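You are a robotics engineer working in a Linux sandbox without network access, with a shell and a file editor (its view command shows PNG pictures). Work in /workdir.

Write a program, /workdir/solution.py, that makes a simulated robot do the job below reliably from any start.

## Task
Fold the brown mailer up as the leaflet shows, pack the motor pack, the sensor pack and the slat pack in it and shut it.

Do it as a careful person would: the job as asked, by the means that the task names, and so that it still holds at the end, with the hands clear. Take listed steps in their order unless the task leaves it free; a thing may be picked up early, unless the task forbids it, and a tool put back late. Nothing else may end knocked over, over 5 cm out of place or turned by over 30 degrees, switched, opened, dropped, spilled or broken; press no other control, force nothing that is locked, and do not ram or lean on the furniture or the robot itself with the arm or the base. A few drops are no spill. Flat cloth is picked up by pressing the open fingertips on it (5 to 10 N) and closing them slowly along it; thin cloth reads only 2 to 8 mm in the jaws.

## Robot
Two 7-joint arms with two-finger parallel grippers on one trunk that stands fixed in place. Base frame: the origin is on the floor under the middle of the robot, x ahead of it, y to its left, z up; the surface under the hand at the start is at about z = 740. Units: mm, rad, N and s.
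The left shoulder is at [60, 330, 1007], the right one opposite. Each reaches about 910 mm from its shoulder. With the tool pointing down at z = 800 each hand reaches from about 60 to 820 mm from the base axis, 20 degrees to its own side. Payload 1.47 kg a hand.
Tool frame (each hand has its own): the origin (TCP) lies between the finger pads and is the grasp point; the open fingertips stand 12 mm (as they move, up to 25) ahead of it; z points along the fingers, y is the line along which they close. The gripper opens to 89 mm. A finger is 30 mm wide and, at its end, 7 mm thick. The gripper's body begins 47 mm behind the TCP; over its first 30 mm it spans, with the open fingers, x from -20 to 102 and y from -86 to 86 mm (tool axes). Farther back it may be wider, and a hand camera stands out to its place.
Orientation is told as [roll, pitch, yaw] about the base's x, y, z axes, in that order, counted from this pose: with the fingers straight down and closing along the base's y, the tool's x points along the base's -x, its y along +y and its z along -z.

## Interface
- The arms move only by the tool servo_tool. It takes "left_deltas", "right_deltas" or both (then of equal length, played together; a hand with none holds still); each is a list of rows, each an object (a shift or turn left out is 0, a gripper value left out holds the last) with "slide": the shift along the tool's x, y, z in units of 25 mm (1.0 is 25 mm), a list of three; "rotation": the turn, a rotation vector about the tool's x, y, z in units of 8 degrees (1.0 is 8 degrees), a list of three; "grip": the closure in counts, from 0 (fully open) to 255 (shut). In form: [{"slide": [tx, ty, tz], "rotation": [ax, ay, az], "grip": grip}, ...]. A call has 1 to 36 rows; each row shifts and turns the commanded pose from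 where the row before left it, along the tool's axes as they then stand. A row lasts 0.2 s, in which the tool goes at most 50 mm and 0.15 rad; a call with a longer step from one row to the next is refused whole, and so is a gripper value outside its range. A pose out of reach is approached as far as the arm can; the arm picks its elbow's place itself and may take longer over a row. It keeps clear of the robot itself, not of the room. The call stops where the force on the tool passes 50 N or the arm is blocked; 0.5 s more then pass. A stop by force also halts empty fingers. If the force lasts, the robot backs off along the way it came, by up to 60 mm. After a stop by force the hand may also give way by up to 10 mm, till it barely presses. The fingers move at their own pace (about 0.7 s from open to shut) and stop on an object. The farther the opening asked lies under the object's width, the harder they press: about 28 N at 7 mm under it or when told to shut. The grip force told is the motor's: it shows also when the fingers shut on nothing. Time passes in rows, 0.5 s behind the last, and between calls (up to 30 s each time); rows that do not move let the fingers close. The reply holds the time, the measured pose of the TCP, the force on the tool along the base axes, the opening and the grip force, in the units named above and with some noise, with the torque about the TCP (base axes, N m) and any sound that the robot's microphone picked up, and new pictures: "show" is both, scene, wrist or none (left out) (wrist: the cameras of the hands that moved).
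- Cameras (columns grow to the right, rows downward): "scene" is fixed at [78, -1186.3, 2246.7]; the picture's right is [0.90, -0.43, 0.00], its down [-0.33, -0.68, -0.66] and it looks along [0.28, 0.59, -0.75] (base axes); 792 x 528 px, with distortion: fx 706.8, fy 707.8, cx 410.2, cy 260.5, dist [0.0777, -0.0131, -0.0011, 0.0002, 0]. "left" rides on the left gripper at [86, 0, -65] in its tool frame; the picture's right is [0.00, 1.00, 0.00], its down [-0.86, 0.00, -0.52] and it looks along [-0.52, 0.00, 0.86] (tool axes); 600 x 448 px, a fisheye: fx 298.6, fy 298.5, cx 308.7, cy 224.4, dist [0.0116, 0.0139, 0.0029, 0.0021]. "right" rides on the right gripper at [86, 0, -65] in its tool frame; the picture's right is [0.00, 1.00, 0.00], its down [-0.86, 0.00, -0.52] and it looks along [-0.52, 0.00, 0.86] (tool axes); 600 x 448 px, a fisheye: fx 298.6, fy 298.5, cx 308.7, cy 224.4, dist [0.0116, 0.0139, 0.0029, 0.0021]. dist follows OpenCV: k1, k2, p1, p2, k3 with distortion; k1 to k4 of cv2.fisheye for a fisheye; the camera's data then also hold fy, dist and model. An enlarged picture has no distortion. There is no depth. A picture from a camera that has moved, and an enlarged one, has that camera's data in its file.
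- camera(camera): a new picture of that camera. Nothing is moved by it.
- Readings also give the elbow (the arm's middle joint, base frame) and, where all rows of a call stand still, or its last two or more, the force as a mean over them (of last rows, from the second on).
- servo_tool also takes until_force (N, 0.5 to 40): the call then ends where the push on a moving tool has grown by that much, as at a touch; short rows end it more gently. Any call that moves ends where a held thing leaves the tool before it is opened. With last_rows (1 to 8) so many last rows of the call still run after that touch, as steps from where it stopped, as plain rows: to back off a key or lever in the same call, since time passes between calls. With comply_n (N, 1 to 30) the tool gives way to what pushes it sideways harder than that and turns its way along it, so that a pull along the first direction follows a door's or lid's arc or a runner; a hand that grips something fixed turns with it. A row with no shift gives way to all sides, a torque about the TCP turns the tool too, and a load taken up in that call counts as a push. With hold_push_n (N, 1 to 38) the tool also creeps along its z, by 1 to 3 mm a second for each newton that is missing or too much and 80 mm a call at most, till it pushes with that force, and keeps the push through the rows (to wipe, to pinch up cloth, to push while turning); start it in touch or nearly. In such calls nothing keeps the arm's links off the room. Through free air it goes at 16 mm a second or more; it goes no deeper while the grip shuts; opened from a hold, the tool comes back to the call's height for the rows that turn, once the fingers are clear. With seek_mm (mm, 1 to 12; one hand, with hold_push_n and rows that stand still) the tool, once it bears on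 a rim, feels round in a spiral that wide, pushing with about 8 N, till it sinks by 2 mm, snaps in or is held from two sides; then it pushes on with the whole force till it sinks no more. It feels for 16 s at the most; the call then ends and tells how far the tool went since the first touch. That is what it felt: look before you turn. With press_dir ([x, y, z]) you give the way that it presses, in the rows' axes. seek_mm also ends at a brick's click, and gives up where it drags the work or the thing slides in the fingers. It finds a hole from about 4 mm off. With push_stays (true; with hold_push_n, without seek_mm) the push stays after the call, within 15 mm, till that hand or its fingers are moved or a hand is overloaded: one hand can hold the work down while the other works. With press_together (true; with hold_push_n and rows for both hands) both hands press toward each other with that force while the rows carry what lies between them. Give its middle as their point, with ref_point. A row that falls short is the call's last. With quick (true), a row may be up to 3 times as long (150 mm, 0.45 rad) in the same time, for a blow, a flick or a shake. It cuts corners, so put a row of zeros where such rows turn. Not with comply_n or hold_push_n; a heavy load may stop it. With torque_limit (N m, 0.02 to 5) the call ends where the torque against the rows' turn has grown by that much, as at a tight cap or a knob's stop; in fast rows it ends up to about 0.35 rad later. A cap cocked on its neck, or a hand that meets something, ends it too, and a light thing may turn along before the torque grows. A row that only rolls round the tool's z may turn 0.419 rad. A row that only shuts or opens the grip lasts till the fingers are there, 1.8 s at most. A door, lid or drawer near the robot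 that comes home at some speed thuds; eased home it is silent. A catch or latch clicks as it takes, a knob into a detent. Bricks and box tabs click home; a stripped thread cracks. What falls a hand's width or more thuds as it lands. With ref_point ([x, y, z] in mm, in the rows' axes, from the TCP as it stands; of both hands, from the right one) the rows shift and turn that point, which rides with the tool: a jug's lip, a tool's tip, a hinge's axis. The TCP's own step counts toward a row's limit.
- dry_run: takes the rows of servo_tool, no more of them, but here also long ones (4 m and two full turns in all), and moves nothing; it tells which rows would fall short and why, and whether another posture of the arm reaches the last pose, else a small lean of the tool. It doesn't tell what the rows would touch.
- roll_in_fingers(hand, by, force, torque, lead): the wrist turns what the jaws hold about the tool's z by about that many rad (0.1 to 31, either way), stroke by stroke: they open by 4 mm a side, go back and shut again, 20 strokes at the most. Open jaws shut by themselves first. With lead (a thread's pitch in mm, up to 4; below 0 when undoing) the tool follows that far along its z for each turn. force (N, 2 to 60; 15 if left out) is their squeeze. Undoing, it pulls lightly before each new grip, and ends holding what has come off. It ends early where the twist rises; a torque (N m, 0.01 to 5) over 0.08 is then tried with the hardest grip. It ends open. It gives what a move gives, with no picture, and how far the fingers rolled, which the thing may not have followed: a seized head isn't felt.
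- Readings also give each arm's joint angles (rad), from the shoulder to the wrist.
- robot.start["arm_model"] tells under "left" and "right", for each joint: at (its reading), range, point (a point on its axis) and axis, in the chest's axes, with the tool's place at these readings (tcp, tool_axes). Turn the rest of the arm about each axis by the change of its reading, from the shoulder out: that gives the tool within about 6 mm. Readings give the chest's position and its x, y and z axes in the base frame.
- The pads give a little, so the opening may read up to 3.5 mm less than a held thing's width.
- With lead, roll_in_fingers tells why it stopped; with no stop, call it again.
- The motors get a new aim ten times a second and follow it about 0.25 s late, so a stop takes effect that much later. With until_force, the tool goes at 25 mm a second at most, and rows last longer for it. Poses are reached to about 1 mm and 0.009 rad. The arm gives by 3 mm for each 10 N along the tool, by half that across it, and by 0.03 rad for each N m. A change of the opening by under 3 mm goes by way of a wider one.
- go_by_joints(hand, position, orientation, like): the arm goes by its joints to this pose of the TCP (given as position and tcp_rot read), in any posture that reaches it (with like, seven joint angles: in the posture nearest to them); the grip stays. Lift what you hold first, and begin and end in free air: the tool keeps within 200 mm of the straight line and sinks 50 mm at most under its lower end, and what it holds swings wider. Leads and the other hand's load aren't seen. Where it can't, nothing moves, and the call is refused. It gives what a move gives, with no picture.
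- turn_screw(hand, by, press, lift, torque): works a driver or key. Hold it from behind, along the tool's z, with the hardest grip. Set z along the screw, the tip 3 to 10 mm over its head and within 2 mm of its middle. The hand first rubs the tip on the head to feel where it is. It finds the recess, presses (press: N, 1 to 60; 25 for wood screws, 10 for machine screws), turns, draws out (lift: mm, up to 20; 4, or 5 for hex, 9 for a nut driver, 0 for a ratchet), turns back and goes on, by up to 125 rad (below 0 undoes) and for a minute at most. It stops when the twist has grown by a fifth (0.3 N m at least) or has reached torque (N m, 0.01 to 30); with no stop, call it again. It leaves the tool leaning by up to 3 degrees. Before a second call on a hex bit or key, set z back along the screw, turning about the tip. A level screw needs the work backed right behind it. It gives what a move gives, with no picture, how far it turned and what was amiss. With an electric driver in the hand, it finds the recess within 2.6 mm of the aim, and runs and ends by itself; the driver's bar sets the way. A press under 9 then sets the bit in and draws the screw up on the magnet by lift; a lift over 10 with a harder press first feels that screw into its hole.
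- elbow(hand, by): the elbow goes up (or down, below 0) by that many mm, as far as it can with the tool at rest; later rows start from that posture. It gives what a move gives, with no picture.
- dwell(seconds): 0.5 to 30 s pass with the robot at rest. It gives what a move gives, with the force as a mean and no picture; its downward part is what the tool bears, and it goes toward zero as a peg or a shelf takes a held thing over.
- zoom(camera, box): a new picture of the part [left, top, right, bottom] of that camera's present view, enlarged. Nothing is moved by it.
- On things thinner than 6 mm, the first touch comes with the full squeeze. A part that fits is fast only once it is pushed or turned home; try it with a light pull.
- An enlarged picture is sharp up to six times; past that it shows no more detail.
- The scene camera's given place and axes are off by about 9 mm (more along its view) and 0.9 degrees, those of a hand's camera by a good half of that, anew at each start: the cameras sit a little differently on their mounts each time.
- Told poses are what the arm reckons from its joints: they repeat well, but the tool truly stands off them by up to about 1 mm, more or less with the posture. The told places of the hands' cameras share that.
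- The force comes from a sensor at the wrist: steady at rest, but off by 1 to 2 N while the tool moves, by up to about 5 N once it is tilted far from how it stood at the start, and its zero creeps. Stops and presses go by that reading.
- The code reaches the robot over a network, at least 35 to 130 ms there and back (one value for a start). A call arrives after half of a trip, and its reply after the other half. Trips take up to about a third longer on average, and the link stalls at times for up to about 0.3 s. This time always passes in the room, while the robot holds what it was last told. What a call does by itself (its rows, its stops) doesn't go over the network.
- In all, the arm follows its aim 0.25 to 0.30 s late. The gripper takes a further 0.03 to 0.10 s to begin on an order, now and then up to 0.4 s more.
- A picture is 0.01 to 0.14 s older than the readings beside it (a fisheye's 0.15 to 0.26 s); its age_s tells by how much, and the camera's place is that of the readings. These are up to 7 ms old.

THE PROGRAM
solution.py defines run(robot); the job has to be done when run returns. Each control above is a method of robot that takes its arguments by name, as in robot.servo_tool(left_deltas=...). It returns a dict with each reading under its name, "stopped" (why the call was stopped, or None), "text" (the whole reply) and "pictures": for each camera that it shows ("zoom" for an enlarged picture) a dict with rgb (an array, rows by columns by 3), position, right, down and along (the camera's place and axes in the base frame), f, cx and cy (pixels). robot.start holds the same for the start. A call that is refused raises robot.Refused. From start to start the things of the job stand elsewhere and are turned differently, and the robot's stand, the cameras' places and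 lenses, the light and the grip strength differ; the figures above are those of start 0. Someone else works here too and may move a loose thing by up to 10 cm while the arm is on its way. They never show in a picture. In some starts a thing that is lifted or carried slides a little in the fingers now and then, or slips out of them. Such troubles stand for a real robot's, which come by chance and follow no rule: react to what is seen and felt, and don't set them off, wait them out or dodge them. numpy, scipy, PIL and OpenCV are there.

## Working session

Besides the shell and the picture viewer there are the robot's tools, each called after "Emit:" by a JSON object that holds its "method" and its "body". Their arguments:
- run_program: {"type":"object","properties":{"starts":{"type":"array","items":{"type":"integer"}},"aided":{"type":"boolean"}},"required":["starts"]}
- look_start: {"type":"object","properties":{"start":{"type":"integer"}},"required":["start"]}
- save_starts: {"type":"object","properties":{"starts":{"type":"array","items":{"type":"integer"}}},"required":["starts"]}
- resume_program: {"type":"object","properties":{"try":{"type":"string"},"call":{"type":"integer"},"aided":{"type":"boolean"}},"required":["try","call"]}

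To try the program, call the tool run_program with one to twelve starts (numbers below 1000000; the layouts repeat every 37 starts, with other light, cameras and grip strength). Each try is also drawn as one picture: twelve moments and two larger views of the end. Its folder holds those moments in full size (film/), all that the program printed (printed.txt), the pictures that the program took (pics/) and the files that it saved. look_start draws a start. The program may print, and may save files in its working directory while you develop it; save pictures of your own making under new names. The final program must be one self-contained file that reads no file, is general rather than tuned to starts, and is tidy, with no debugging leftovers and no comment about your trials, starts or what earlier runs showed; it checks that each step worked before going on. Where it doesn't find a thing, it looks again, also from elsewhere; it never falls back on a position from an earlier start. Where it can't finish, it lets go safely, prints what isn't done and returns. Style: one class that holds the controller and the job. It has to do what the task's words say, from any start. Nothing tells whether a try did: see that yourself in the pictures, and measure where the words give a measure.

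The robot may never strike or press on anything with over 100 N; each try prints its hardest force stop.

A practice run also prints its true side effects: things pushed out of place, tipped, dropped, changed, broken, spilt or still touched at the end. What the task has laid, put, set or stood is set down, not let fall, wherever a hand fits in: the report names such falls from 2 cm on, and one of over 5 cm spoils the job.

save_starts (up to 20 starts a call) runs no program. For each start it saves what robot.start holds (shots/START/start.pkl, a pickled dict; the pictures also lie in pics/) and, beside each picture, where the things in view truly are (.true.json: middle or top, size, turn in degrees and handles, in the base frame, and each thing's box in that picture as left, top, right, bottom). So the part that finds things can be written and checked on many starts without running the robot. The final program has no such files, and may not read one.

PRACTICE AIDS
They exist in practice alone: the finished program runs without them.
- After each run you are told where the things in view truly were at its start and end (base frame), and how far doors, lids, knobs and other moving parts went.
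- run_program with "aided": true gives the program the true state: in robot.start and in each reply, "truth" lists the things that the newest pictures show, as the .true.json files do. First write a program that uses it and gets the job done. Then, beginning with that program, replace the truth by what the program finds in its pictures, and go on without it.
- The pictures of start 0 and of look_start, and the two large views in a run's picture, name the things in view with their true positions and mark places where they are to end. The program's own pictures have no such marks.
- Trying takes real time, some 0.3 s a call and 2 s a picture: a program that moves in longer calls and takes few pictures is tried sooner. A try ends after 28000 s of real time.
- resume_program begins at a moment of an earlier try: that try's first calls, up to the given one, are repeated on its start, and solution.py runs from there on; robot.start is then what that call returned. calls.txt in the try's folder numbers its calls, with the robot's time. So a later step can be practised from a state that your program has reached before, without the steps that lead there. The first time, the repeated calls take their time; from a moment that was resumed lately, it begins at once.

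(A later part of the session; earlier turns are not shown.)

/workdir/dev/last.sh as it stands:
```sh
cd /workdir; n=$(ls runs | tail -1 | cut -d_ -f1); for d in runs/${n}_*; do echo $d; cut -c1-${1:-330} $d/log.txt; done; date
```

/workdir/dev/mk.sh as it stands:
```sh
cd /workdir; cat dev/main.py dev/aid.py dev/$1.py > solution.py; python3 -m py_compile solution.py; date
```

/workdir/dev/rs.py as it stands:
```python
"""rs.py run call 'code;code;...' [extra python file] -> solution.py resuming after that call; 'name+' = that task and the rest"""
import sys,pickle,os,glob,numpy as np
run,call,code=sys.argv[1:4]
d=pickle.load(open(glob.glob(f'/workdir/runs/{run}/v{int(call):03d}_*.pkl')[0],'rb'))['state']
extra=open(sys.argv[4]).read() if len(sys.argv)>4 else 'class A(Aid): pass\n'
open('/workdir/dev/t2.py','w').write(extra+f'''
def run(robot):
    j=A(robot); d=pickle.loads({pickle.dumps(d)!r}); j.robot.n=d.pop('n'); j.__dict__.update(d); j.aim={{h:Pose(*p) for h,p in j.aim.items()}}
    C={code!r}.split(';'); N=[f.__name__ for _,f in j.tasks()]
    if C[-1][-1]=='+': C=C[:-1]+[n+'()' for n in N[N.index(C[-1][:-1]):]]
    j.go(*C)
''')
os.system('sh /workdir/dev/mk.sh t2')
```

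```bash
cd /workdir; sh dev/last.sh 170
```

```text
runs/050_start12
look_round() #16 room 356,192
park_packs() #47 room 356,192
lay_blank #51  m2 590,-333,-105    
lay_blank #60  m2 461,-215,-99    
lay_blank #68  m2 445,-216,-94    
lay_blank #76  m2 435,-217,-92    
raise_wal #92  m2,13 437,-214,-93    
bw #105  m3,8,38 438,-215,-93    
fw #120  m4,9,11,7 444,-217,-95    | l:3
slide #131  m2 455,-218,90   bw=75 fw=87 
rfe #143  m2,5,2,5 455,-218,90   bw=73 rbe=86 rfe=91 
turn_ears #157  m4 455,-217,90   bw=91 rbe=90 
lfe #169  m4,5,4,5 455,-217,90   lbe=93 lfe=90 
low #182  m4,25 455,-217,90   lbe=90 | l:3
lock #197  m4,8,8 455,-217,90   liw=99 lwt=80 | bw:88 l:3
    479.5 heard: click, click
low #204  m4,8,8 455,-216,90   liw=92 lwt=87 | bw:88 l:4
fold_side #213  m3 455,-218,90   low=90 rbe=86 
row #227  m3,23 455,-218,90    
lock #242  m3,8,8 455,-218,90   riw=99 row=90 rwt=80 
row #255  m4,8,8 457,-220,89   riw=86 rwt=94 
slide #262  m3 434,-52,90    
packs_ins #269  m3 434,-51,90    
FAIL fill_box() 604.2 TypeError('MailerJob.find_pack() takes 5 positional arguments but 6 were given') ['fill_box:1083', 'packs_inside:1306', 'packs_inside:1052', '<genex
  . go 604.2 434,-51,90 0 
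runs/050_start17
look_round() #18 room 356,290
park_packs() #63 room 356,290
lay_blank #67  m2 599,-153,116    
lay_blank #76  m2 523,-146,-164    
lay_blank #85  m2 429,-136,-90    
raise_wal #102  m2,15 431,-134,-90    
bw #115  m3,11,37 432,-134,-90    
fw #130  m3,9,11,7 439,-135,-93    
slide #141  m2 456,-120,90   bw=77 fw=88 
rfe #153  m2,4,2,4 456,-119,90   bw=73 rbe=89 rfe=93 
turn_ears #167  m3 457,-119,90   bw=92 rfe=90 
lfe #179  m3,5,3,5 457,-118,90   lbe=93 lfe=89 
low #192  m4,24 457,-118,90   bw=90 fw=86 
lock #208  m4,8,8 457,-119,90   liw=99 lwt=80 | bw:88 l:3
    497.0 heard: click, click
low #215  m4,8,8 457,-118,90   liw=89 lwt=90 | bw:88 l:2
fold_side #224  m3 457,-119,91   low=90 
row #237  m3,22 457,-119,91    
lock #252  m3,7,7 457,-120,91   riw=99 rwt=80 
    579.4 heard: click, click
row #259  m3,7,7 457,-120,91   riw=86 rwt=93 
slide #265  m2 433,41,90    
packs_ins #272  m3 433,41,90   row=90 
FAIL fill_box() 605.6 TypeError('MailerJob.find_pack() takes 5 positional arguments but 6 were given') ['fill_box:1083', 'packs_inside:1306', 'packs_inside:1052', '<genex
  . go 605.6 433,41,90 0 
runs/050_start22
look_round() #17 room 354,192
park_packs() #62 room 354,192
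lay_blank #66  m2 577,-309,-150    
lay_blank #73  m2 544,-289,-149    
lay_blank #82  m2 426,-225,-89    
raise_wal #98  m2,14 429,-222,-91    
bw #111  m3,11,37 430,-222,-91    
  raise_front_wall l #116 e -16,-4,99 F 0,0,0 q [0.7 0.8 2.3] left hand out of reach, approached as far as the arm can: row 12 (row 12: the arm would meet the other arm; 
  > Drawing back: the left hand was stopped: out of reach.
  back_off l #117 e 12,31,-36 F 0,0,0 q [0.7 0.8 2.3] left hand out of reach, approached as far as the arm can: row 4 (row 4: the arm would meet the other arm; short by 1
  back_off r #118 e -30,3,-49 F 1,0,0 q [-0.3 -0.  -1. ] stopped in row 5 (left hand): the arm was blocked (arm near the other arm); the commanded pose is now the measure
  fw l #119 e 218,-224,-198 F 0,0,0 q [0.7 0.8 2.3] left hand out of reach, approached as far as the arm can: row 1 (row 1: the arm would meet the other arm; short by 35.
  fw r #119 e -100,-41,-233 F 1,0,0 q [-0.3 -0.  -0.9] left hand out of reach, approached as far as the arm can: row 1 (row 1: the arm would meet the other arm; short by 
fw #120 MISS m 430,-224,-91   bw=81 fw=1 
FAIL raise_walls() 240.0 RuntimeError('the hands were stopped: out of reach') ['raise_walls:751', 'achieve:535', 'survey:1288', 'survey:520', 'look:509', 'together:308']
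  . go 240.0 430,-224,-91 0 
runs/050_start26
look_round() #18 room 456,288
park_packs() #63 room 456,288
lay_blank #67  m2 592,-246,-61    
lay_blank #76  m2 537,-127,-88    
raise_wal #92  m2,13 539,-126,-88    | l:3
bw #105  m3,6,37 540,-126,-89    
fw #121  m3,8,10,6 548,-127,-92    
slide #132  m2 535,-119,90   bw=72 fw=88 
rfe #144  m2,4,2,4 535,-119,90   bw=70 rbe=87 rfe=92 
turn_ears #158  m4 537,-120,90   bw=88 rbe=90 | bw:84 l:7
lfe #170  m5,6,5,6 537,-120,90   lbe=90 lfe=90 
low #183  m5,25 536,-119,90  e 1,-4,0  | bw:86 l:5
lock #198  m5,9,9 536,-119,90  e 1,-3,1 liw=100 lwt=80 | bw:85 l:5
    473.1 heard: click, click
low #205  m5,9,9 536,-119,91  e 1,-2,1 liw=94 lwt=86 | bw:84 l:6
fold_side #214  m3 535,-121,91   low=90 rbe=87 rfe=89 | l:3
row #227  m3,22 535,-122,91    | l:4
  roll_inner_wall l #234 e 1,0,2 F 0,0,1 q [ 0.7 -0.1  0.6] stopped in row 1 (left hand): the held thing left the tool; the commanded pose is now the measured one
lock #242  m3,7,7 535,-122,91   riw=99 rwt=80 | bw:86 l:4
    553.0 heard: click, click
row #249  m3,7,7 536,-122,91   riw=86 rwt=93 | bw:86 l:4
slide #255  m3 532,41,90    
packs_ins #262  m3 532,41,90   row=90 
FAIL fill_box() 575.6 TypeError('MailerJob.find_pack() takes 5 positional arguments but 6 were given') ['fill_box:1083', 'packs_inside:1306', 'packs_inside:1052', '<genex
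  . go 575.6 532,41,90 0 
runs/050_start28
look_round() #17 room 354,384
  > Drawing back: the jaws did not close on the slat pack.
park_packs() #72 room 354,384
lay_blank #76  m2 608,-97,76    
lay_blank #85  m2 536,-165,-16    
lay_blank #95  m3 433,-129,-90    
raise_wal #112  m2,15 435,-127,-90    
bw #125  m3,11,38 436,-128,-91    
fw #140  m4,9,11,7 443,-129,-93    
slide #151  m2 453,-51,90   bw=75 fw=88 | l:3
rfe #163  m2,4,2,4 454,-51,90   bw=73 rbe=86 rfe=90 
turn_ears #177  m3 453,-51,90   bw=89 rbe=90 
lfe #189  m3,5,3,5 454,-50,91   lbe=93 lfe=90 
low #202  m4,24 454,-50,91  e -2,-2,0  
lock #217  m4,8,8 453,-51,90   liw=100 lwt=79 
    519.6 heard: click, click
low #224  m4,8,8 454,-50,91   liw=94 lwt=85 
fold_side #233  m3 454,-51,91   lbe=90 low=90 rbe=86 
row #246  m3,22 453,-52,91    
    591.5 heard: click, click
lock #261  m3,8,8 453,-52,91   riw=99 rwt=80 
row #268  m3,8,9 453,-51,91   riw=90 rwt=90 
slide #274  m3 431,39,90    
packs_ins #281  m3 431,39,90   row=90 
FAIL fill_box() 617.2 TypeError('MailerJob.find_pack() takes 5 positional arguments but 6 were given') ['fill_box:1083', 'packs_inside:1306', 'packs_inside:1052', '<genex
  . go 617.2 431,39,90 0 
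runs/050_start4
look_round() #18 room 410,240
park_packs() #63 room 410,240
lay_blank #67  m2 569,-215,-98    
lay_blank #75  m2 500,-170,-93    
lay_blank #83  m2 488,-169,-91    
raise_wal #100  m2,14 489,-167,-91    
bw #113  m3,11,38 490,-168,-92    
fw #129  m4,9,11,7 497,-169,-94    
slide #140  m3 489,-162,90   bw=73 fw=88 | l:3
rfe #152  m3,5,3,5 489,-163,90   rbe=86 rfe=92 
turn_ears #166  m5 489,-161,90   bw=91 rbe=90 | bw:89 l:5
lfe #178  m5,6,5,6 489,-161,90   lbe=94 lfe=90 | lbe:88
low #191  m5,26 489,-161,91    
lock #206  m6,10,10 489,-161,90   liw=99 lwt=80 
    493.0 heard: click, click
low #213  m6,10,9 489,-161,91   liw=90 lwt=89 | bw:88 l:5
fold_side #222  m4 488,-161,91   low=90 rbe=86 | l:3
row #235  m4,23 489,-161,91   row=51 | l:3
lock #250  m4,8,8 489,-161,91   riw=99 row=90 rwt=80 | l:3
    578.1 heard: click, click
row #257  m4,9,9 489,-161,91   riw=91 rwt=88 | l:3
slide #263  m3 485,-7,90    
packs_ins #270  m3 485,-7,90    
FAIL fill_box() 600.1 TypeError('MailerJob.find_pack() takes 5 positional arguments but 6 were given') ['fill_box:1083', 'packs_inside:1306', 'packs_inside:1052', '<genex
  . go 600.1 485,-7,90 0 
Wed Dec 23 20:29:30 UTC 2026
```

```bash
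cd /workdir && wc -l dev/main.py && sed -n 1,520p dev/main.py
```

```text
1217 dev/main.py
"""Folds the brown mailer, packs the three packs in it and shuts it.

The mailer's frame has its origin on the table under the middle of the mailer's
floor, x towards its right wall, y towards its lid and z up. Lengths are in mm,
angles in degrees unless a name says otherwise.
"""
from collections import namedtuple
from contextlib import contextmanager, suppress
from functools import partial
from itertools import takewhile

import cv2
import numpy as np
from scipy.ndimage import binary_fill_holes, map_coordinates
from scipy.optimize import least_squares
from scipy.spatial.transform import Rotation

Pose = namedtuple("Pose", "p R opening")
View = namedtuple("View", "hand picture clear card telling")
Panel = namedtuple("Panel", "parent hinge axis outline")
X, Y, Z = np.eye(3)
BOTH = ("left", "right")
# The hand that works on each side of the mailer once its lid is towards the robot.
HANDS = {1: "left", -1: "right"}
TOOL_DOWN = np.diag([-1.0, 1.0, -1.0])
TABLE = 740.0
OPEN = 88.8
HALF_CARD = 1.4
HALF_FINGER = 15.5
SCOOP = (-15.0, -40.0, 84.5)
PIVOT = np.array([0.0, 45.0, 0.0])
# Inside corners of the blank's outline, right then left: the corner and the outward normals of its two edges.
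NOOKS = [((x * side, y), (side, 0), (across * side, along)) for side in (1, -1)
         for x, y, across, along in ((135, -55.5, 0, -1), (135, 55.5, 0, 1), (72.5, 214.4, 0.324, 0.946))]
# Pairs of those corners between which two fingertips hold the blank.
CAGES = [(0, 4), (0, 5), (3, 1), (3, 2), (4, 0), (5, 0), (1, 3), (2, 3)]
# A pack's width, length and height, and how much red, green and blue its print takes out of its label's white.
PACKS = {"motor pack": ((42, 72, 26), (0.60, 0.42, 0.08)),
         "sensor pack": ((36, 66, 20), (0.50, 0.13, 0.58)),
         "slat pack": ((32, 56, 20), (-0.05, 0.30, 0.62))}
PACK_LEAN = 11.0
# Where the packs wait, from the grey table's near left corner.
PARKING = {"motor pack": (80, -50), "sensor pack": (40, 55), "slat pack": (40, 145)}
# Behind and left of these points, from the same corner, lie the folded shirts and the other table's work.
TAKEN = [(165, -255), (125, 25)]
BASKET = -765.0
# Boxes round a hand in its tool frame, without the fingers: links, body and wrist, camera.
HAND_BOXES = [((-15, -86, -75), (15, 86, -35)), ((-45, -55, -290), (45, 55, -47)), ((38, -18, -128), (114, 18, -64))]


def vec(*values):
    return np.array(values, float)


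def unit(v):
    return np.asarray(v, float) / (np.linalg.norm(v) + 1e-12)


def sin(angle):
    return np.sin(np.radians(angle))


def cos(angle):
    return np.cos(np.radians(angle))


def heading(v):
    return np.degrees(np.arctan2(v[1], v[0]))


def wrap(angle, period=360.0):
    return (angle + period / 2) % period - period / 2


def turn(rotvec):
    """Rotation matrix of a rotation vector given in degrees."""
    return cv2.Rodrigues(np.radians(np.asarray(rotvec, float)))[0]


def turn_of(R):
    return np.degrees(Rotation.from_matrix(R).as_rotvec())


def tip_ahead(opening):
    """How far the fingertips stand ahead of the TCP at this opening."""
    return np.sqrt(54.7 ** 2 - (opening / 2 - 9.4) ** 2) - 29.5


def blend(keys, step):
    """Rows of numbers between the key rows, about `step` apart in the first column."""
    keys = np.array(keys, float)
    rows = [keys[0]]
    for a, b in zip(keys, keys[1:]):
        count = max(1, int(np.ceil(abs(b[0] - a[0]) / step)))
        rows += list(np.linspace(a, b, count + 1)[1:])
    return rows


def make_panels():
    """The blank's panels, parents first; those of the left and right side are named (name, -1) and (name, 1)."""
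    middle = {
        "floor": (None, 0, [(88.3, -54), (88.3, 54)]),
        "front wall": ("floor", -54, [(85.8, -54), (85.8, -114.5), (10.5, -114.5), (7.4, -107), (1, -104)]),
        "back wall": ("floor", 54, [(85.8, 54), (85.8, 115.2)]),
        "lid": ("back wall", 115.2, [(78, 115.2), (78, 213), (72.5, 219.4)]),
        "flap": ("lid", 219.4, [(72.5, 219.4), (72.5, 258), (67, 269.5), (56, 275)])}
    ear = [(85, 56.5), (135, 56.5), (135, 97), (111, 111), (85, 112)]
    sided = {
        "front ear": ("front wall", 85, [(x, -y) for x, y in ear]),
        "back ear": ("back wall", 85, ear),
        "wing": ("lid", 77.2, [(77, 117), (92, 121), (104, 128), (118, 143), (129, 162), (129, 195), (77, 212.5)]),
        "outer wall": ("floor", 88.3, [(88.3, -55.5), (149.3, -55.5), (149.3, 55.5), (88.3, 55.5)]),
        "wall top": ("outer wall", 149.3, [(149.3, -51.5), (156, -51.5), (156, 51.5), (149.3, 51.5)]),
        "inner wall": ("wall top", 156, [(156, -51.5), (216.5, -48.5), (216.5, 48.5), (156, 51.5)])}

    def both_faces(corners):
        line = np.vstack([np.linspace(a, b, int(np.hypot(*np.subtract(b, a)) / 7) + 1, endpoint=False)
                          for a, b in zip(corners, corners[1:] + corners[:1])])
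        return np.array([np.c_[line, np.full(len(line), z)] for z in (0, 2 * HALF_CARD)])

    panels = {name: Panel(parent, vec(0, y, HALF_CARD), np.sign(y) * X,
                          both_faces(half + [(-a, b) for a, b in half[::-1]]))
              for name, (parent, y, half) in middle.items()}
    for side in (-1, 1):
        for name, (parent, x, corners) in sided.items():
            panels[name, side] = Panel(parent if parent in middle else (parent, side), vec(side * x, 0, HALF_CARD),
                                       -side * Y, both_faces(corners) * (side, 1, 1))
    return panels


PANELS = make_panels()


def mailer_outlines(station, folds):
    """The outlines of both faces of all panels in the base frame; a station is x, y and yaw."""
    frames, outlines = {None: (turn(Z * station[2]), vec(station[0], station[1], TABLE))}, []
    for name, panel in PANELS.items():
        R, p = frames[panel.parent]
        bent = R @ turn(panel.axis * folds.get(name, 0.0))
        frames[name] = bent, p + (R - bent) @ panel.hinge
        outlines += list(panel.outline @ bent.T + frames[name][1])
    return outlines


def project(picture, mount, points):
    """Pixels of a hand camera for these points; `mount` is the shift and turn by which the camera sits off."""
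    axes = np.array([picture["right"], picture["down"], picture["along"]]).T
    q = ((points - picture["position"]) @ axes - mount[:3]) @ turn(mount[3:])
    radius = np.hypot(q[..., 0], q[..., 1]) + 1e-9
    angle = np.arctan2(radius, q[..., 2])
    scale = angle * np.polyval([*picture["dist"][::-1], 1], np.minimum(angle, 1.4) ** 2) / radius
    return q[..., :2] * scale[..., None] * (picture["f"], picture["fy"]) + (picture["cx"], picture["cy"])


def card_mask(rgb, clear):
    """The largest patch of brown card in a picture."""
    smooth = cv2.GaussianBlur(rgb.astype(np.float32), (0, 0), 1.0) + 4
    warm, red = np.log(smooth[..., 0] / smooth[..., 2]), np.log(smooth[..., 0] / smooth[..., 1])
    lit = clear & (smooth[..., 0] > 25)
    grey = lit & (np.abs(warm + 0.05) < 0.25)
    warm, red = warm - np.median(warm[grey]), red - np.median(red[grey])
    brown = lit & (warm > 0.2) & (red > 0.12 * warm) & (red < 0.62 * warm)
    if not brown.any():
        return brown
    card = (brown & (warm > 0.5 * np.median(warm[brown]))).astype(np.uint8)
    card = cv2.morphologyEx(cv2.medianBlur(card, 3), cv2.MORPH_CLOSE, np.ones((5, 5), np.uint8))
    _, labels, stats, _ = cv2.connectedComponentsWithStats(card)
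    areas = np.r_[0, stats[1:, cv2.CC_STAT_AREA]]
    return (areas > 0.15 * areas.max())[labels]


def pack_match(image, step, name):
    """How well the top of this pack, lengthwise down the image, matches round each pixel of a view from above."""
    (width, length, _), ink = PACKS[name]

    def colour(x, y, *size):
        mean = cv2.blur(image, [int(extent / step) | 1 for extent in size])
        return np.roll(mean, (-round(y / step), -round(x / step)), (0, 1))

    def step_between(a, b):
        return np.linalg.norm((a - b) / label, axis=2)

    label = np.maximum(colour(0, 0, 0.86 * width, 0.42 * length), 40)
    inks, tests, edges = [], [], []
    for end in (-1, 1):
        y, size = 0.37 * end * length, 0.22 * length
        printed = colour(0, y, 0.9 * width, size)
        taken = 1 - printed / label
        amount = taken @ unit(ink)
        beside = [step_between(printed, colour(side * (width / 2 + 4), y, 5, size)) for side in (-1, 1)]
        inks.append(amount - 2 * np.linalg.norm(taken - amount[..., None] * unit(ink), axis=2))
        glare = printed.max(axis=2) > 248
        tests += [inks[-1] + 0.3 * glare, 1.5 * np.maximum(*beside)]
        edges += [step_between(*[colour(0, end * (length / 2 + d), width, 3) for d in (-2, 2)]),
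                  step_between(*[colour(end * (width / 2 + d), 0, 3, length) for d in (-2, 2)])]
    seen = cv2.erode(np.uint8(image[..., 0] + image[..., 2] > 0), np.ones((int(length / step), int(width / step) + 6), np.uint8))
    return seen * np.min(tests + [np.maximum(*inks)], axis=0) * np.mean(np.sqrt(edges), axis=0) ** 2


class MailerJob:
    def __init__(self, robot):
        self.robot = robot
        self.reply = robot.start
        self.shoulder = {"left": vec(60, 330, 1007), "right": vec(60, -330, 1007)}
        self.aim = {hand: self.measured(hand) for hand in BOTH}
        self.room = None
        self.folds = {}
        self.mount = {hand: np.zeros(6) for hand in BOTH}
        self.station = vec(560, -200, 0)
        self.views = []
        self.clicks = 0

    @property
    def origin(self):
        return vec(*self.station[:2], TABLE)

    @property
    def yaw(self):
        return self.station[2]

    # ---- readings and motion ----

    def call(self, control, **arguments):
        """Calls one of the robot's controls, keeps its readings and counts the clicks that it heard."""
        self.reply = {**self.reply, **getattr(self.robot, control)(**arguments)}
        self.clicks += sum(line.count("click") for line in self.reply["text"].splitlines() if line.startswith("heard"))
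        return self.reply

    def measured(self, hand):
        R = Rotation.from_euler("xyz", self.reply[hand + "_tcp_rot"]).as_matrix() @ TOOL_DOWN
        return Pose(vec(*self.reply[hand + "_position"]), R, self.reply[hand + "_opening"])

    def force(self, hand):
        return vec(*self.reply[hand + "_ft_force"])

    def resync(self, hand):
        self.aim[hand] = self.measured(hand)._replace(opening=self.aim[hand].opening)

    def send(self, paths, **options):
        """One servo call: each hand goes through its poses, one pose a row."""
        rows = {}
        for hand, path in paths.items():
            rows[hand + "_deltas"] = [
                {"slide": (a.R.T @ (b.p - a.p) / 25).tolist(),
                 "rotation": (turn_of(a.R.T @ b.R) / 8).tolist(),
                 "grip": int(np.clip(round(255 * (1 - b.opening / OPEN)), 0, 255))}
                for a, b in zip([self.aim[hand]] + path, path)]
            self.aim[hand] = path[-1]
        self.call("servo_tool", **rows, **options)
        trouble = self.reply["stopped"] or ("out of reach" in self.reply["text"] and "out of reach")
        if trouble or options:
            for hand in paths:
                self.resync(hand)
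        return trouble

    def wrist_angles(self, hand, pose):
        """The tool's lean (a rotation vector) and the heading of its camera.

        The heading is counted so that it never passes the arm's own shoulder,
        where the last joint has its stop.
        """
        axis = np.cross(-Z, pose.R[:, 2])
        lean = unit(axis) * np.degrees(np.arctan2(np.linalg.norm(axis), -pose.R[2, 2]))
        outward = heading(pose.p - 200 * pose.R[:, 2] - self.shoulder[hand])
        return np.r_[lean, outward + wrap(heading(turn(-lean) @ pose.R[:, 0]) - outward)]

    def steps(self, hand, poses, speed, free=False):
        """Rows from the present aim through the poses; `free` unwinds the wrist on the way."""
        rows = []
        for a, b in zip([self.aim[hand]] + poses, poses):
            start, end = self.wrist_angles(hand, a), self.wrist_angles(hand, b)
            if not free:
                end[3] = start[3] + wrap(end[3] - start[3])
            swing = np.linalg.norm(end[:3] - start[:3]) + abs(end[3] - start[3])
            count = int(np.ceil(max(np.linalg.norm(b.p - a.p) / (0.2 * speed), swing / 8.3, 1)))
            for t in np.arange(1, count + 1) / count:
                w = start + t * (end - start)
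                R = turn(w[:3]) @ turn(Z * (w[3] + 180)) @ TOOL_DOWN
                rows.append(Pose(a.p + t * (b.p - a.p), R, a.opening + t * (b.opening - a.opening)))
        return rows

    def move(self, hand, *poses, speed=120.0, free=False):
        """Goes through the poses; a stop that only tells of a lost touch is passed over."""
        rows = self.steps(hand, list(poses), speed, free)
        while rows:
            batch, rows = rows[:36], rows[36:]
            trouble = self.send({hand: batch})
            if trouble and "left the tool" in trouble:
                here = self.aim[hand]
                gaps = [np.linalg.norm(r.p - here.p) + np.linalg.norm(turn_of(r.R.T @ here.R)) for r in batch]
                rest = batch[min(int(np.argmin(gaps)) + 1, len(batch) - 1):]
                rows = self.steps(hand, rest + rows, 240.0)
            elif trouble:
                raise RuntimeError(f"the {hand} hand was stopped: {trouble}")

    def fly(self, hand, *poses):
        self.move(hand, *poses, speed=230.0, free=True)
        self.resync(hand)

    def together(self, poses):
        """Both hands fly through their poses at once."""
        rows = {hand: self.steps(hand, path, 230.0, free=True) for hand, path in poses.items()}
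        count = max(map(len, rows.values()))
        rows = {hand: path + path[-1:] * (count - len(path)) for hand, path in rows.items()}
        for first in range(0, count, 36):
            trouble = self.send({hand: path[first:first + 36] for hand, path in rows.items()})
            if trouble:
                raise RuntimeError(f"the hands were stopped: {trouble}")
        for hand in poses:
            self.resync(hand)

    def straighten(self, hand):
        """Brings the elbow back over the line from shoulder to hand, before the shoulder winds up to its stop."""
        joints = self.reply[hand + "_joint angles"]
        if abs(joints[2]) < 0.5:
            return
        side = 1 if hand == "left" else -1
        outward = heading(self.aim[hand].p - self.shoulder[hand])
        like = np.radians([-side * outward, 15, 0, 90, 0, 80, side * wrap(heading(self.aim[hand].R[:, 0]) - outward)])
        with suppress(self.robot.Refused):
            self.call("go_by_joints", hand=hand, position=list(self.reply[hand + "_position"]),
                      orientation=list(self.reply[hand + "_tcp_rot"]), like=like.tolist())
            self.resync(hand)

    def above(self, pose, height):
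        """The same pose with the TCP at this height over the table."""
        return pose._replace(p=vec(pose.p[0], pose.p[1], TABLE + height))

    def shifted(self, pose, shift):
        """The same pose shifted along the mailer's axes."""
        return pose._replace(p=pose.p + turn(Z * self.yaw) @ shift)

    def wait(self, seconds):
        self.call("dwell", seconds=seconds)

    def grip(self, hand, opening):
        self.send({hand: [self.aim[hand]._replace(opening=opening)]})
        return self.measured(hand).opening

    def touch(self, hand, shift, newtons=3.0):
        """Goes along the mailer's axes till the hand meets something; tells whether it did."""
        rows = self.steps(hand, [self.shifted(self.aim[hand], shift)], max(10.0, np.linalg.norm(shift) / 7))
        return bool(self.send({hand: rows}, until_force=newtons))

    def press(self, hand, newtons, rows):
        """Presses straight down through the rows and goes on pressing afterwards."""
        self.send({hand: rows}, hold_push_n=newtons, press_dir=(-self.aim[hand].R[2]).tolist(), push_stays=True)

    def back_off(self, hand):
        """Sets down or lets go of what the hand holds and draws it back along its fingers."""
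        with suppress(RuntimeError, self.robot.Refused):
            self.resync(hand)
            opening = self.measured(hand).opening
            if opening > self.aim[hand].opening + 1:
                if opening > 15:
                    self.touch(hand, -150 * Z)
                self.grip(hand, min(opening + 14, OPEN))
            pose = self.aim[hand]
            self.move(hand, pose._replace(p=pose.p - 90 * pose.R[:, 2]), speed=80.0)

    @contextmanager
    def guarded(self, *hands):
        """Ends a move that has gone wrong by drawing these hands back; the next look tells what is to do."""
        try:
            yield
        except RuntimeError as trouble:
            print(f"Drawing back: {trouble}.")
            for hand in hands:
                self.back_off(hand)

    # ---- seeing ----

    def pixels(self, view, points):
        return project(view.picture, self.mount[view.hand], points)

    def view(self, hand, picture=None):
        """A picture of this hand's camera, with the pixels that no hand hides and those that show card."""
        picture = picture or self.call("camera", camera=hand)["pictures"][hand]
        clear = np.zeros(picture["rgb"].shape[:2], np.uint8)
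        cv2.circle(clear, (int(picture["cx"]), int(picture["cy"])), int(picture["f"]), 1, -1)
        clear = cv2.erode(clear, np.ones((7, 7), np.uint8), borderValue=0)
        lattice = np.array(list(np.ndindex(3, 3, 3))) / 2
        for other in BOTH:
            pose = self.measured(other)
            half, tip = pose.opening / 2, tip_ahead(pose.opening)
            boxes = [box for side in (-1, 1) for box in (((-17, side * (half - 2), -35), (19, side * (half + 16), tip + 3)),
                                                         ((-15, side * half, -50), (17, side * (half + 32), tip - 38)))]
            for low, high in boxes + (HAND_BOXES if other != hand else [((-20, -86, -60), (30, 86, -42))]):
                corners = pose.p + (low + lattice * np.subtract(high, low)) @ pose.R.T
                corners = corners[(corners - picture["position"]) @ picture["along"] > 0]
                if len(corners):
                    hull = cv2.convexHull(project(picture, self.mount[hand], corners).astype(np.int32))
                    cv2.fillConvexPoly(clear, hull, 0)
        card = card_mask(picture["rgb"], clear > 0)
        return View(hand, picture, clear > 0, card, (clear > 0) & (card == binary_fill_holes(card)))

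    def silhouette(self, view, outlines):
        shape = np.zeros(view.card.shape, np.uint8)
        pixels = np.round(16 * self.pixels(view, np.vstack(outlines))).astype(np.int32)
        for polygon in np.split(pixels, np.cumsum([len(outline) for outline in outlines[:-1]])):
            cv2.fillPoly(shape, [polygon], 1, shift=4)
        return shape > 0

    def mismatch(self, views, station, folds):
        """The share of the mailer's picture in which model and views disagree."""
        outlines = mailer_outlines(station, {**self.folds, **folds})
        shapes = [self.silhouette(view, outlines) & view.telling for view in views]
        return (sum(np.sum(shape ^ view.card) + 200 for shape, view in zip(shapes, views))
                / sum(np.sum(shape | view.card) + 200 for shape, view in zip(shapes, views)))

    def centred(self, views, station, folds):
        """The station shifted till the middle of the model's silhouette lies on that of the card."""
        for _ in range(3):
            outlines = mailer_outlines(station, {**self.folds, **folds})
            middle, slopes, gaps = np.vstack(outlines).mean(axis=0), [0.01 * np.eye(2)], [np.zeros(2)]
            for view in views:
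                shapes = view.card, self.silhouette(view, outlines) & view.telling
                card, model = [vec(m["m10"], m["m01"], m["m00"] + 1) for m in map(cv2.moments, np.uint8(shapes))]
                weight = min(card[2], model[2]) / 1e4
                slopes.append(weight * (self.pixels(view, middle + np.array([X, Y])) - self.pixels(view, middle)).T)
                gaps.append(weight * (card[:2] / card[2] - model[:2] / model[2]))
            station = station + np.r_[np.linalg.lstsq(np.vstack(slopes), np.hstack(gaps), rcond=None)[0], 0]
        return station

    def fit(self, views, station, folds, calibrate=False):
        """Station and fold angles, or station and camera mounts, for which the model's rim lies on the card's."""
        names, hands = list(folds), list(self.mount) if calibrate else []
        first = values = np.hstack([station, [folds[name] for name in names], *[self.mount[hand] for hand in hands], 0])
        spread = np.hstack([[100] * 3, [2] * len(names), [8, 8, 8, 0.8, 0.8, 0.8] * len(hands), 0.2])
        depths = [sum(sign * np.maximum(cv2.distanceTransform(np.uint8(area), cv2.DIST_L2, 5) - 0.5, 0)
                      for sign, area in ((1, view.card), (-1, ~view.card))) for view in views]

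        def model(values):
            self.mount.update(zip(hands, values[3 + len(names):-1].reshape(-1, 6)))
            return mailer_outlines(values[:3], {**self.folds, **dict(zip(names, values[3:]))})

        def rim(view, outlines):
            inner = cv2.erode(np.uint8(self.silhouette(view, outlines)), np.ones((3, 3), np.uint8))
            usable = cv2.erode(np.uint8(view.telling), np.ones((7, 7), np.uint8)) > inner
            return map_coordinates(np.uint8(usable), self.pixels(view, np.vstack(outlines)).T[::-1], order=0) > 0

        def errors(values):
            points = np.vstack(model(values))
            return np.hstack([map_coordinates(depth, self.pixels(view, points[chosen]).T[::-1], float, 1, "nearest")
                              - values[-1] for view, depth, chosen in zip(views, depths, rims)] + [(values - first) / spread])

        for tolerance in (5.0, 2.0, 1.0):
            rims = [rim(view, model(values)) for view in views]
            values = least_squares(errors, values, bounds=(first - 6 * spread, first + 6 * spread),
                                   loss="cauchy", f_scale=tolerance, max_nfev=15).x
        model(values)
        return values[:3], dict(zip(names, values[3:]))

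    def find_mailer(self, views, guess, folds, turns):
        """Station, these fold angles refined, and mismatch of the mailer, sought at these turns from a guess."""
        searched = min((self.centred(views, guess + angle * Z, folds) for angle in turns),
                       key=lambda station: self.mismatch(views, station, folds))
        fits = [self.fit(views, station, folds) for station in (guess, searched)]
        return min([(*fit, self.mismatch(views, *fit)) for fit in fits], key=lambda fit: fit[2])

    def from_above(self, view, station, reach, step, height):
        """The view laid on a level plane round a station, and each pixel's x and y."""
        line = np.arange(-reach, reach + step, step)
        grid = np.dstack(np.meshgrid(line, line)) @ turn(Z * station[2])[:2, :2].T + station[:2]
        pixels = self.pixels(view, np.dstack([grid, np.full(grid.shape[:2], TABLE + height)])).astype(np.float32)
        return cv2.remap(np.float32(view.picture["rgb"] * view.clear[..., None]), pixels, None, cv2.INTER_LINEAR), grid

    def find_pack(self, view, name, middle, reach):
        """The match, x, y and yaw of the likeliest place of a pack round a point, off the other table's work."""
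        best = vec(0, middle[0], middle[1], 0)
        for reach, step, turns in ((reach + 45, 3.0, range(0, 180, 15)), (56, 1.0, range(-12, 13, 2))):
            found = []
            for angle in turns:
                image, grid = self.from_above(view, best[1:] + angle * Z, reach, step, PACKS[name][0][2])
                taken = np.any([np.all(grid - self.room > corner, axis=2) for corner in TAKEN], axis=0)
                match = np.where(taken, -1, pack_match(image, step, name))
                found.append((match.max(), *grid.reshape(-1, 2)[np.argmax(match)], best[3] + angle))
            best = vec(*max(found))
        return best

    def find_corner(self, view):
        """The near right corner of the blue table, or None."""
        image, grid = self.from_above(view, vec(350, 330, 0), 330, 2.0, 0.0)
        hue, saturation, value = cv2.split(cv2.cvtColor(cv2.blur(image, (3, 3)), cv2.COLOR_RGB2HSV))
        _, labels, stats, _ = cv2.connectedComponentsWithStats(np.uint8((abs(hue - 196) < 13) & (saturation > 0.4) & (value > 45)))
        areas = np.r_[0, stats[1:, cv2.CC_STAT_AREA]]
        if areas.max() < 2000:
            return None
        blue = labels == np.argmax(areas)
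        fronts, sides = [np.where(blue, grid[..., k], np.inf).min(axis=1 - k) for k in (0, 1)]
        return vec(*[np.percentile(line[np.isfinite(line)], 15) for line in (fronts, sides)])

    def upright(self, hand, spot, height, camera):
        """The open hand pointing down, as near to this spot and camera heading as the arm allows."""
        shoulder = self.shoulder[hand][:2]
        outward = np.asarray(spot[:2]) - shoulder
        spot = shoulder + unit(outward) * np.clip(np.linalg.norm(outward), 300, 770 - 0.55 * height)
        camera = heading(outward) + np.clip(wrap(camera - heading(outward)), -150, 150)
        return Pose(vec(*spot, TABLE + height), self.attitude(0, 0, camera), OPEN)

    def lookout(self, hand, camera=0.0, height=315.0):
        """The pose from which this hand overlooks the mailer from its own side."""
        side = 1 if hand == "left" else -1
        middle = np.vstack(mailer_outlines(self.station, self.folds)).mean(axis=0)
        return self.upright(hand, middle + (30, 220 * side, 0), height, camera * side)

    def look(self, poses):
        """Views from these poses, to which the hands go up first and then across."""
        self.together({hand: [self.above(self.aim[hand], max(self.aim[hand].p[2] - TABLE, 190)), pose]
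                       for hand, pose in poses.items()})
        for hand in poses:
            self.straighten(hand)
        self.wait(0.5)
        return [self.view(hand) for hand in poses]

    def survey(self, goal=(), *misses, hands=BOTH):
        """Takes the mailer's station and folds over from a look; tells whether it is more like the goal than a miss."""
        loose = {name: self.folds[name] for name in ("back wall", "lid") if name in self.folds}
        for camera, turns in ((0, range(-30, 31, 15)), (50, range(0, 360, 15)), (100, range(0, 360, 15))):
            self.views = self.look({hand: self.lookout(hand, camera) for hand in hands})
```

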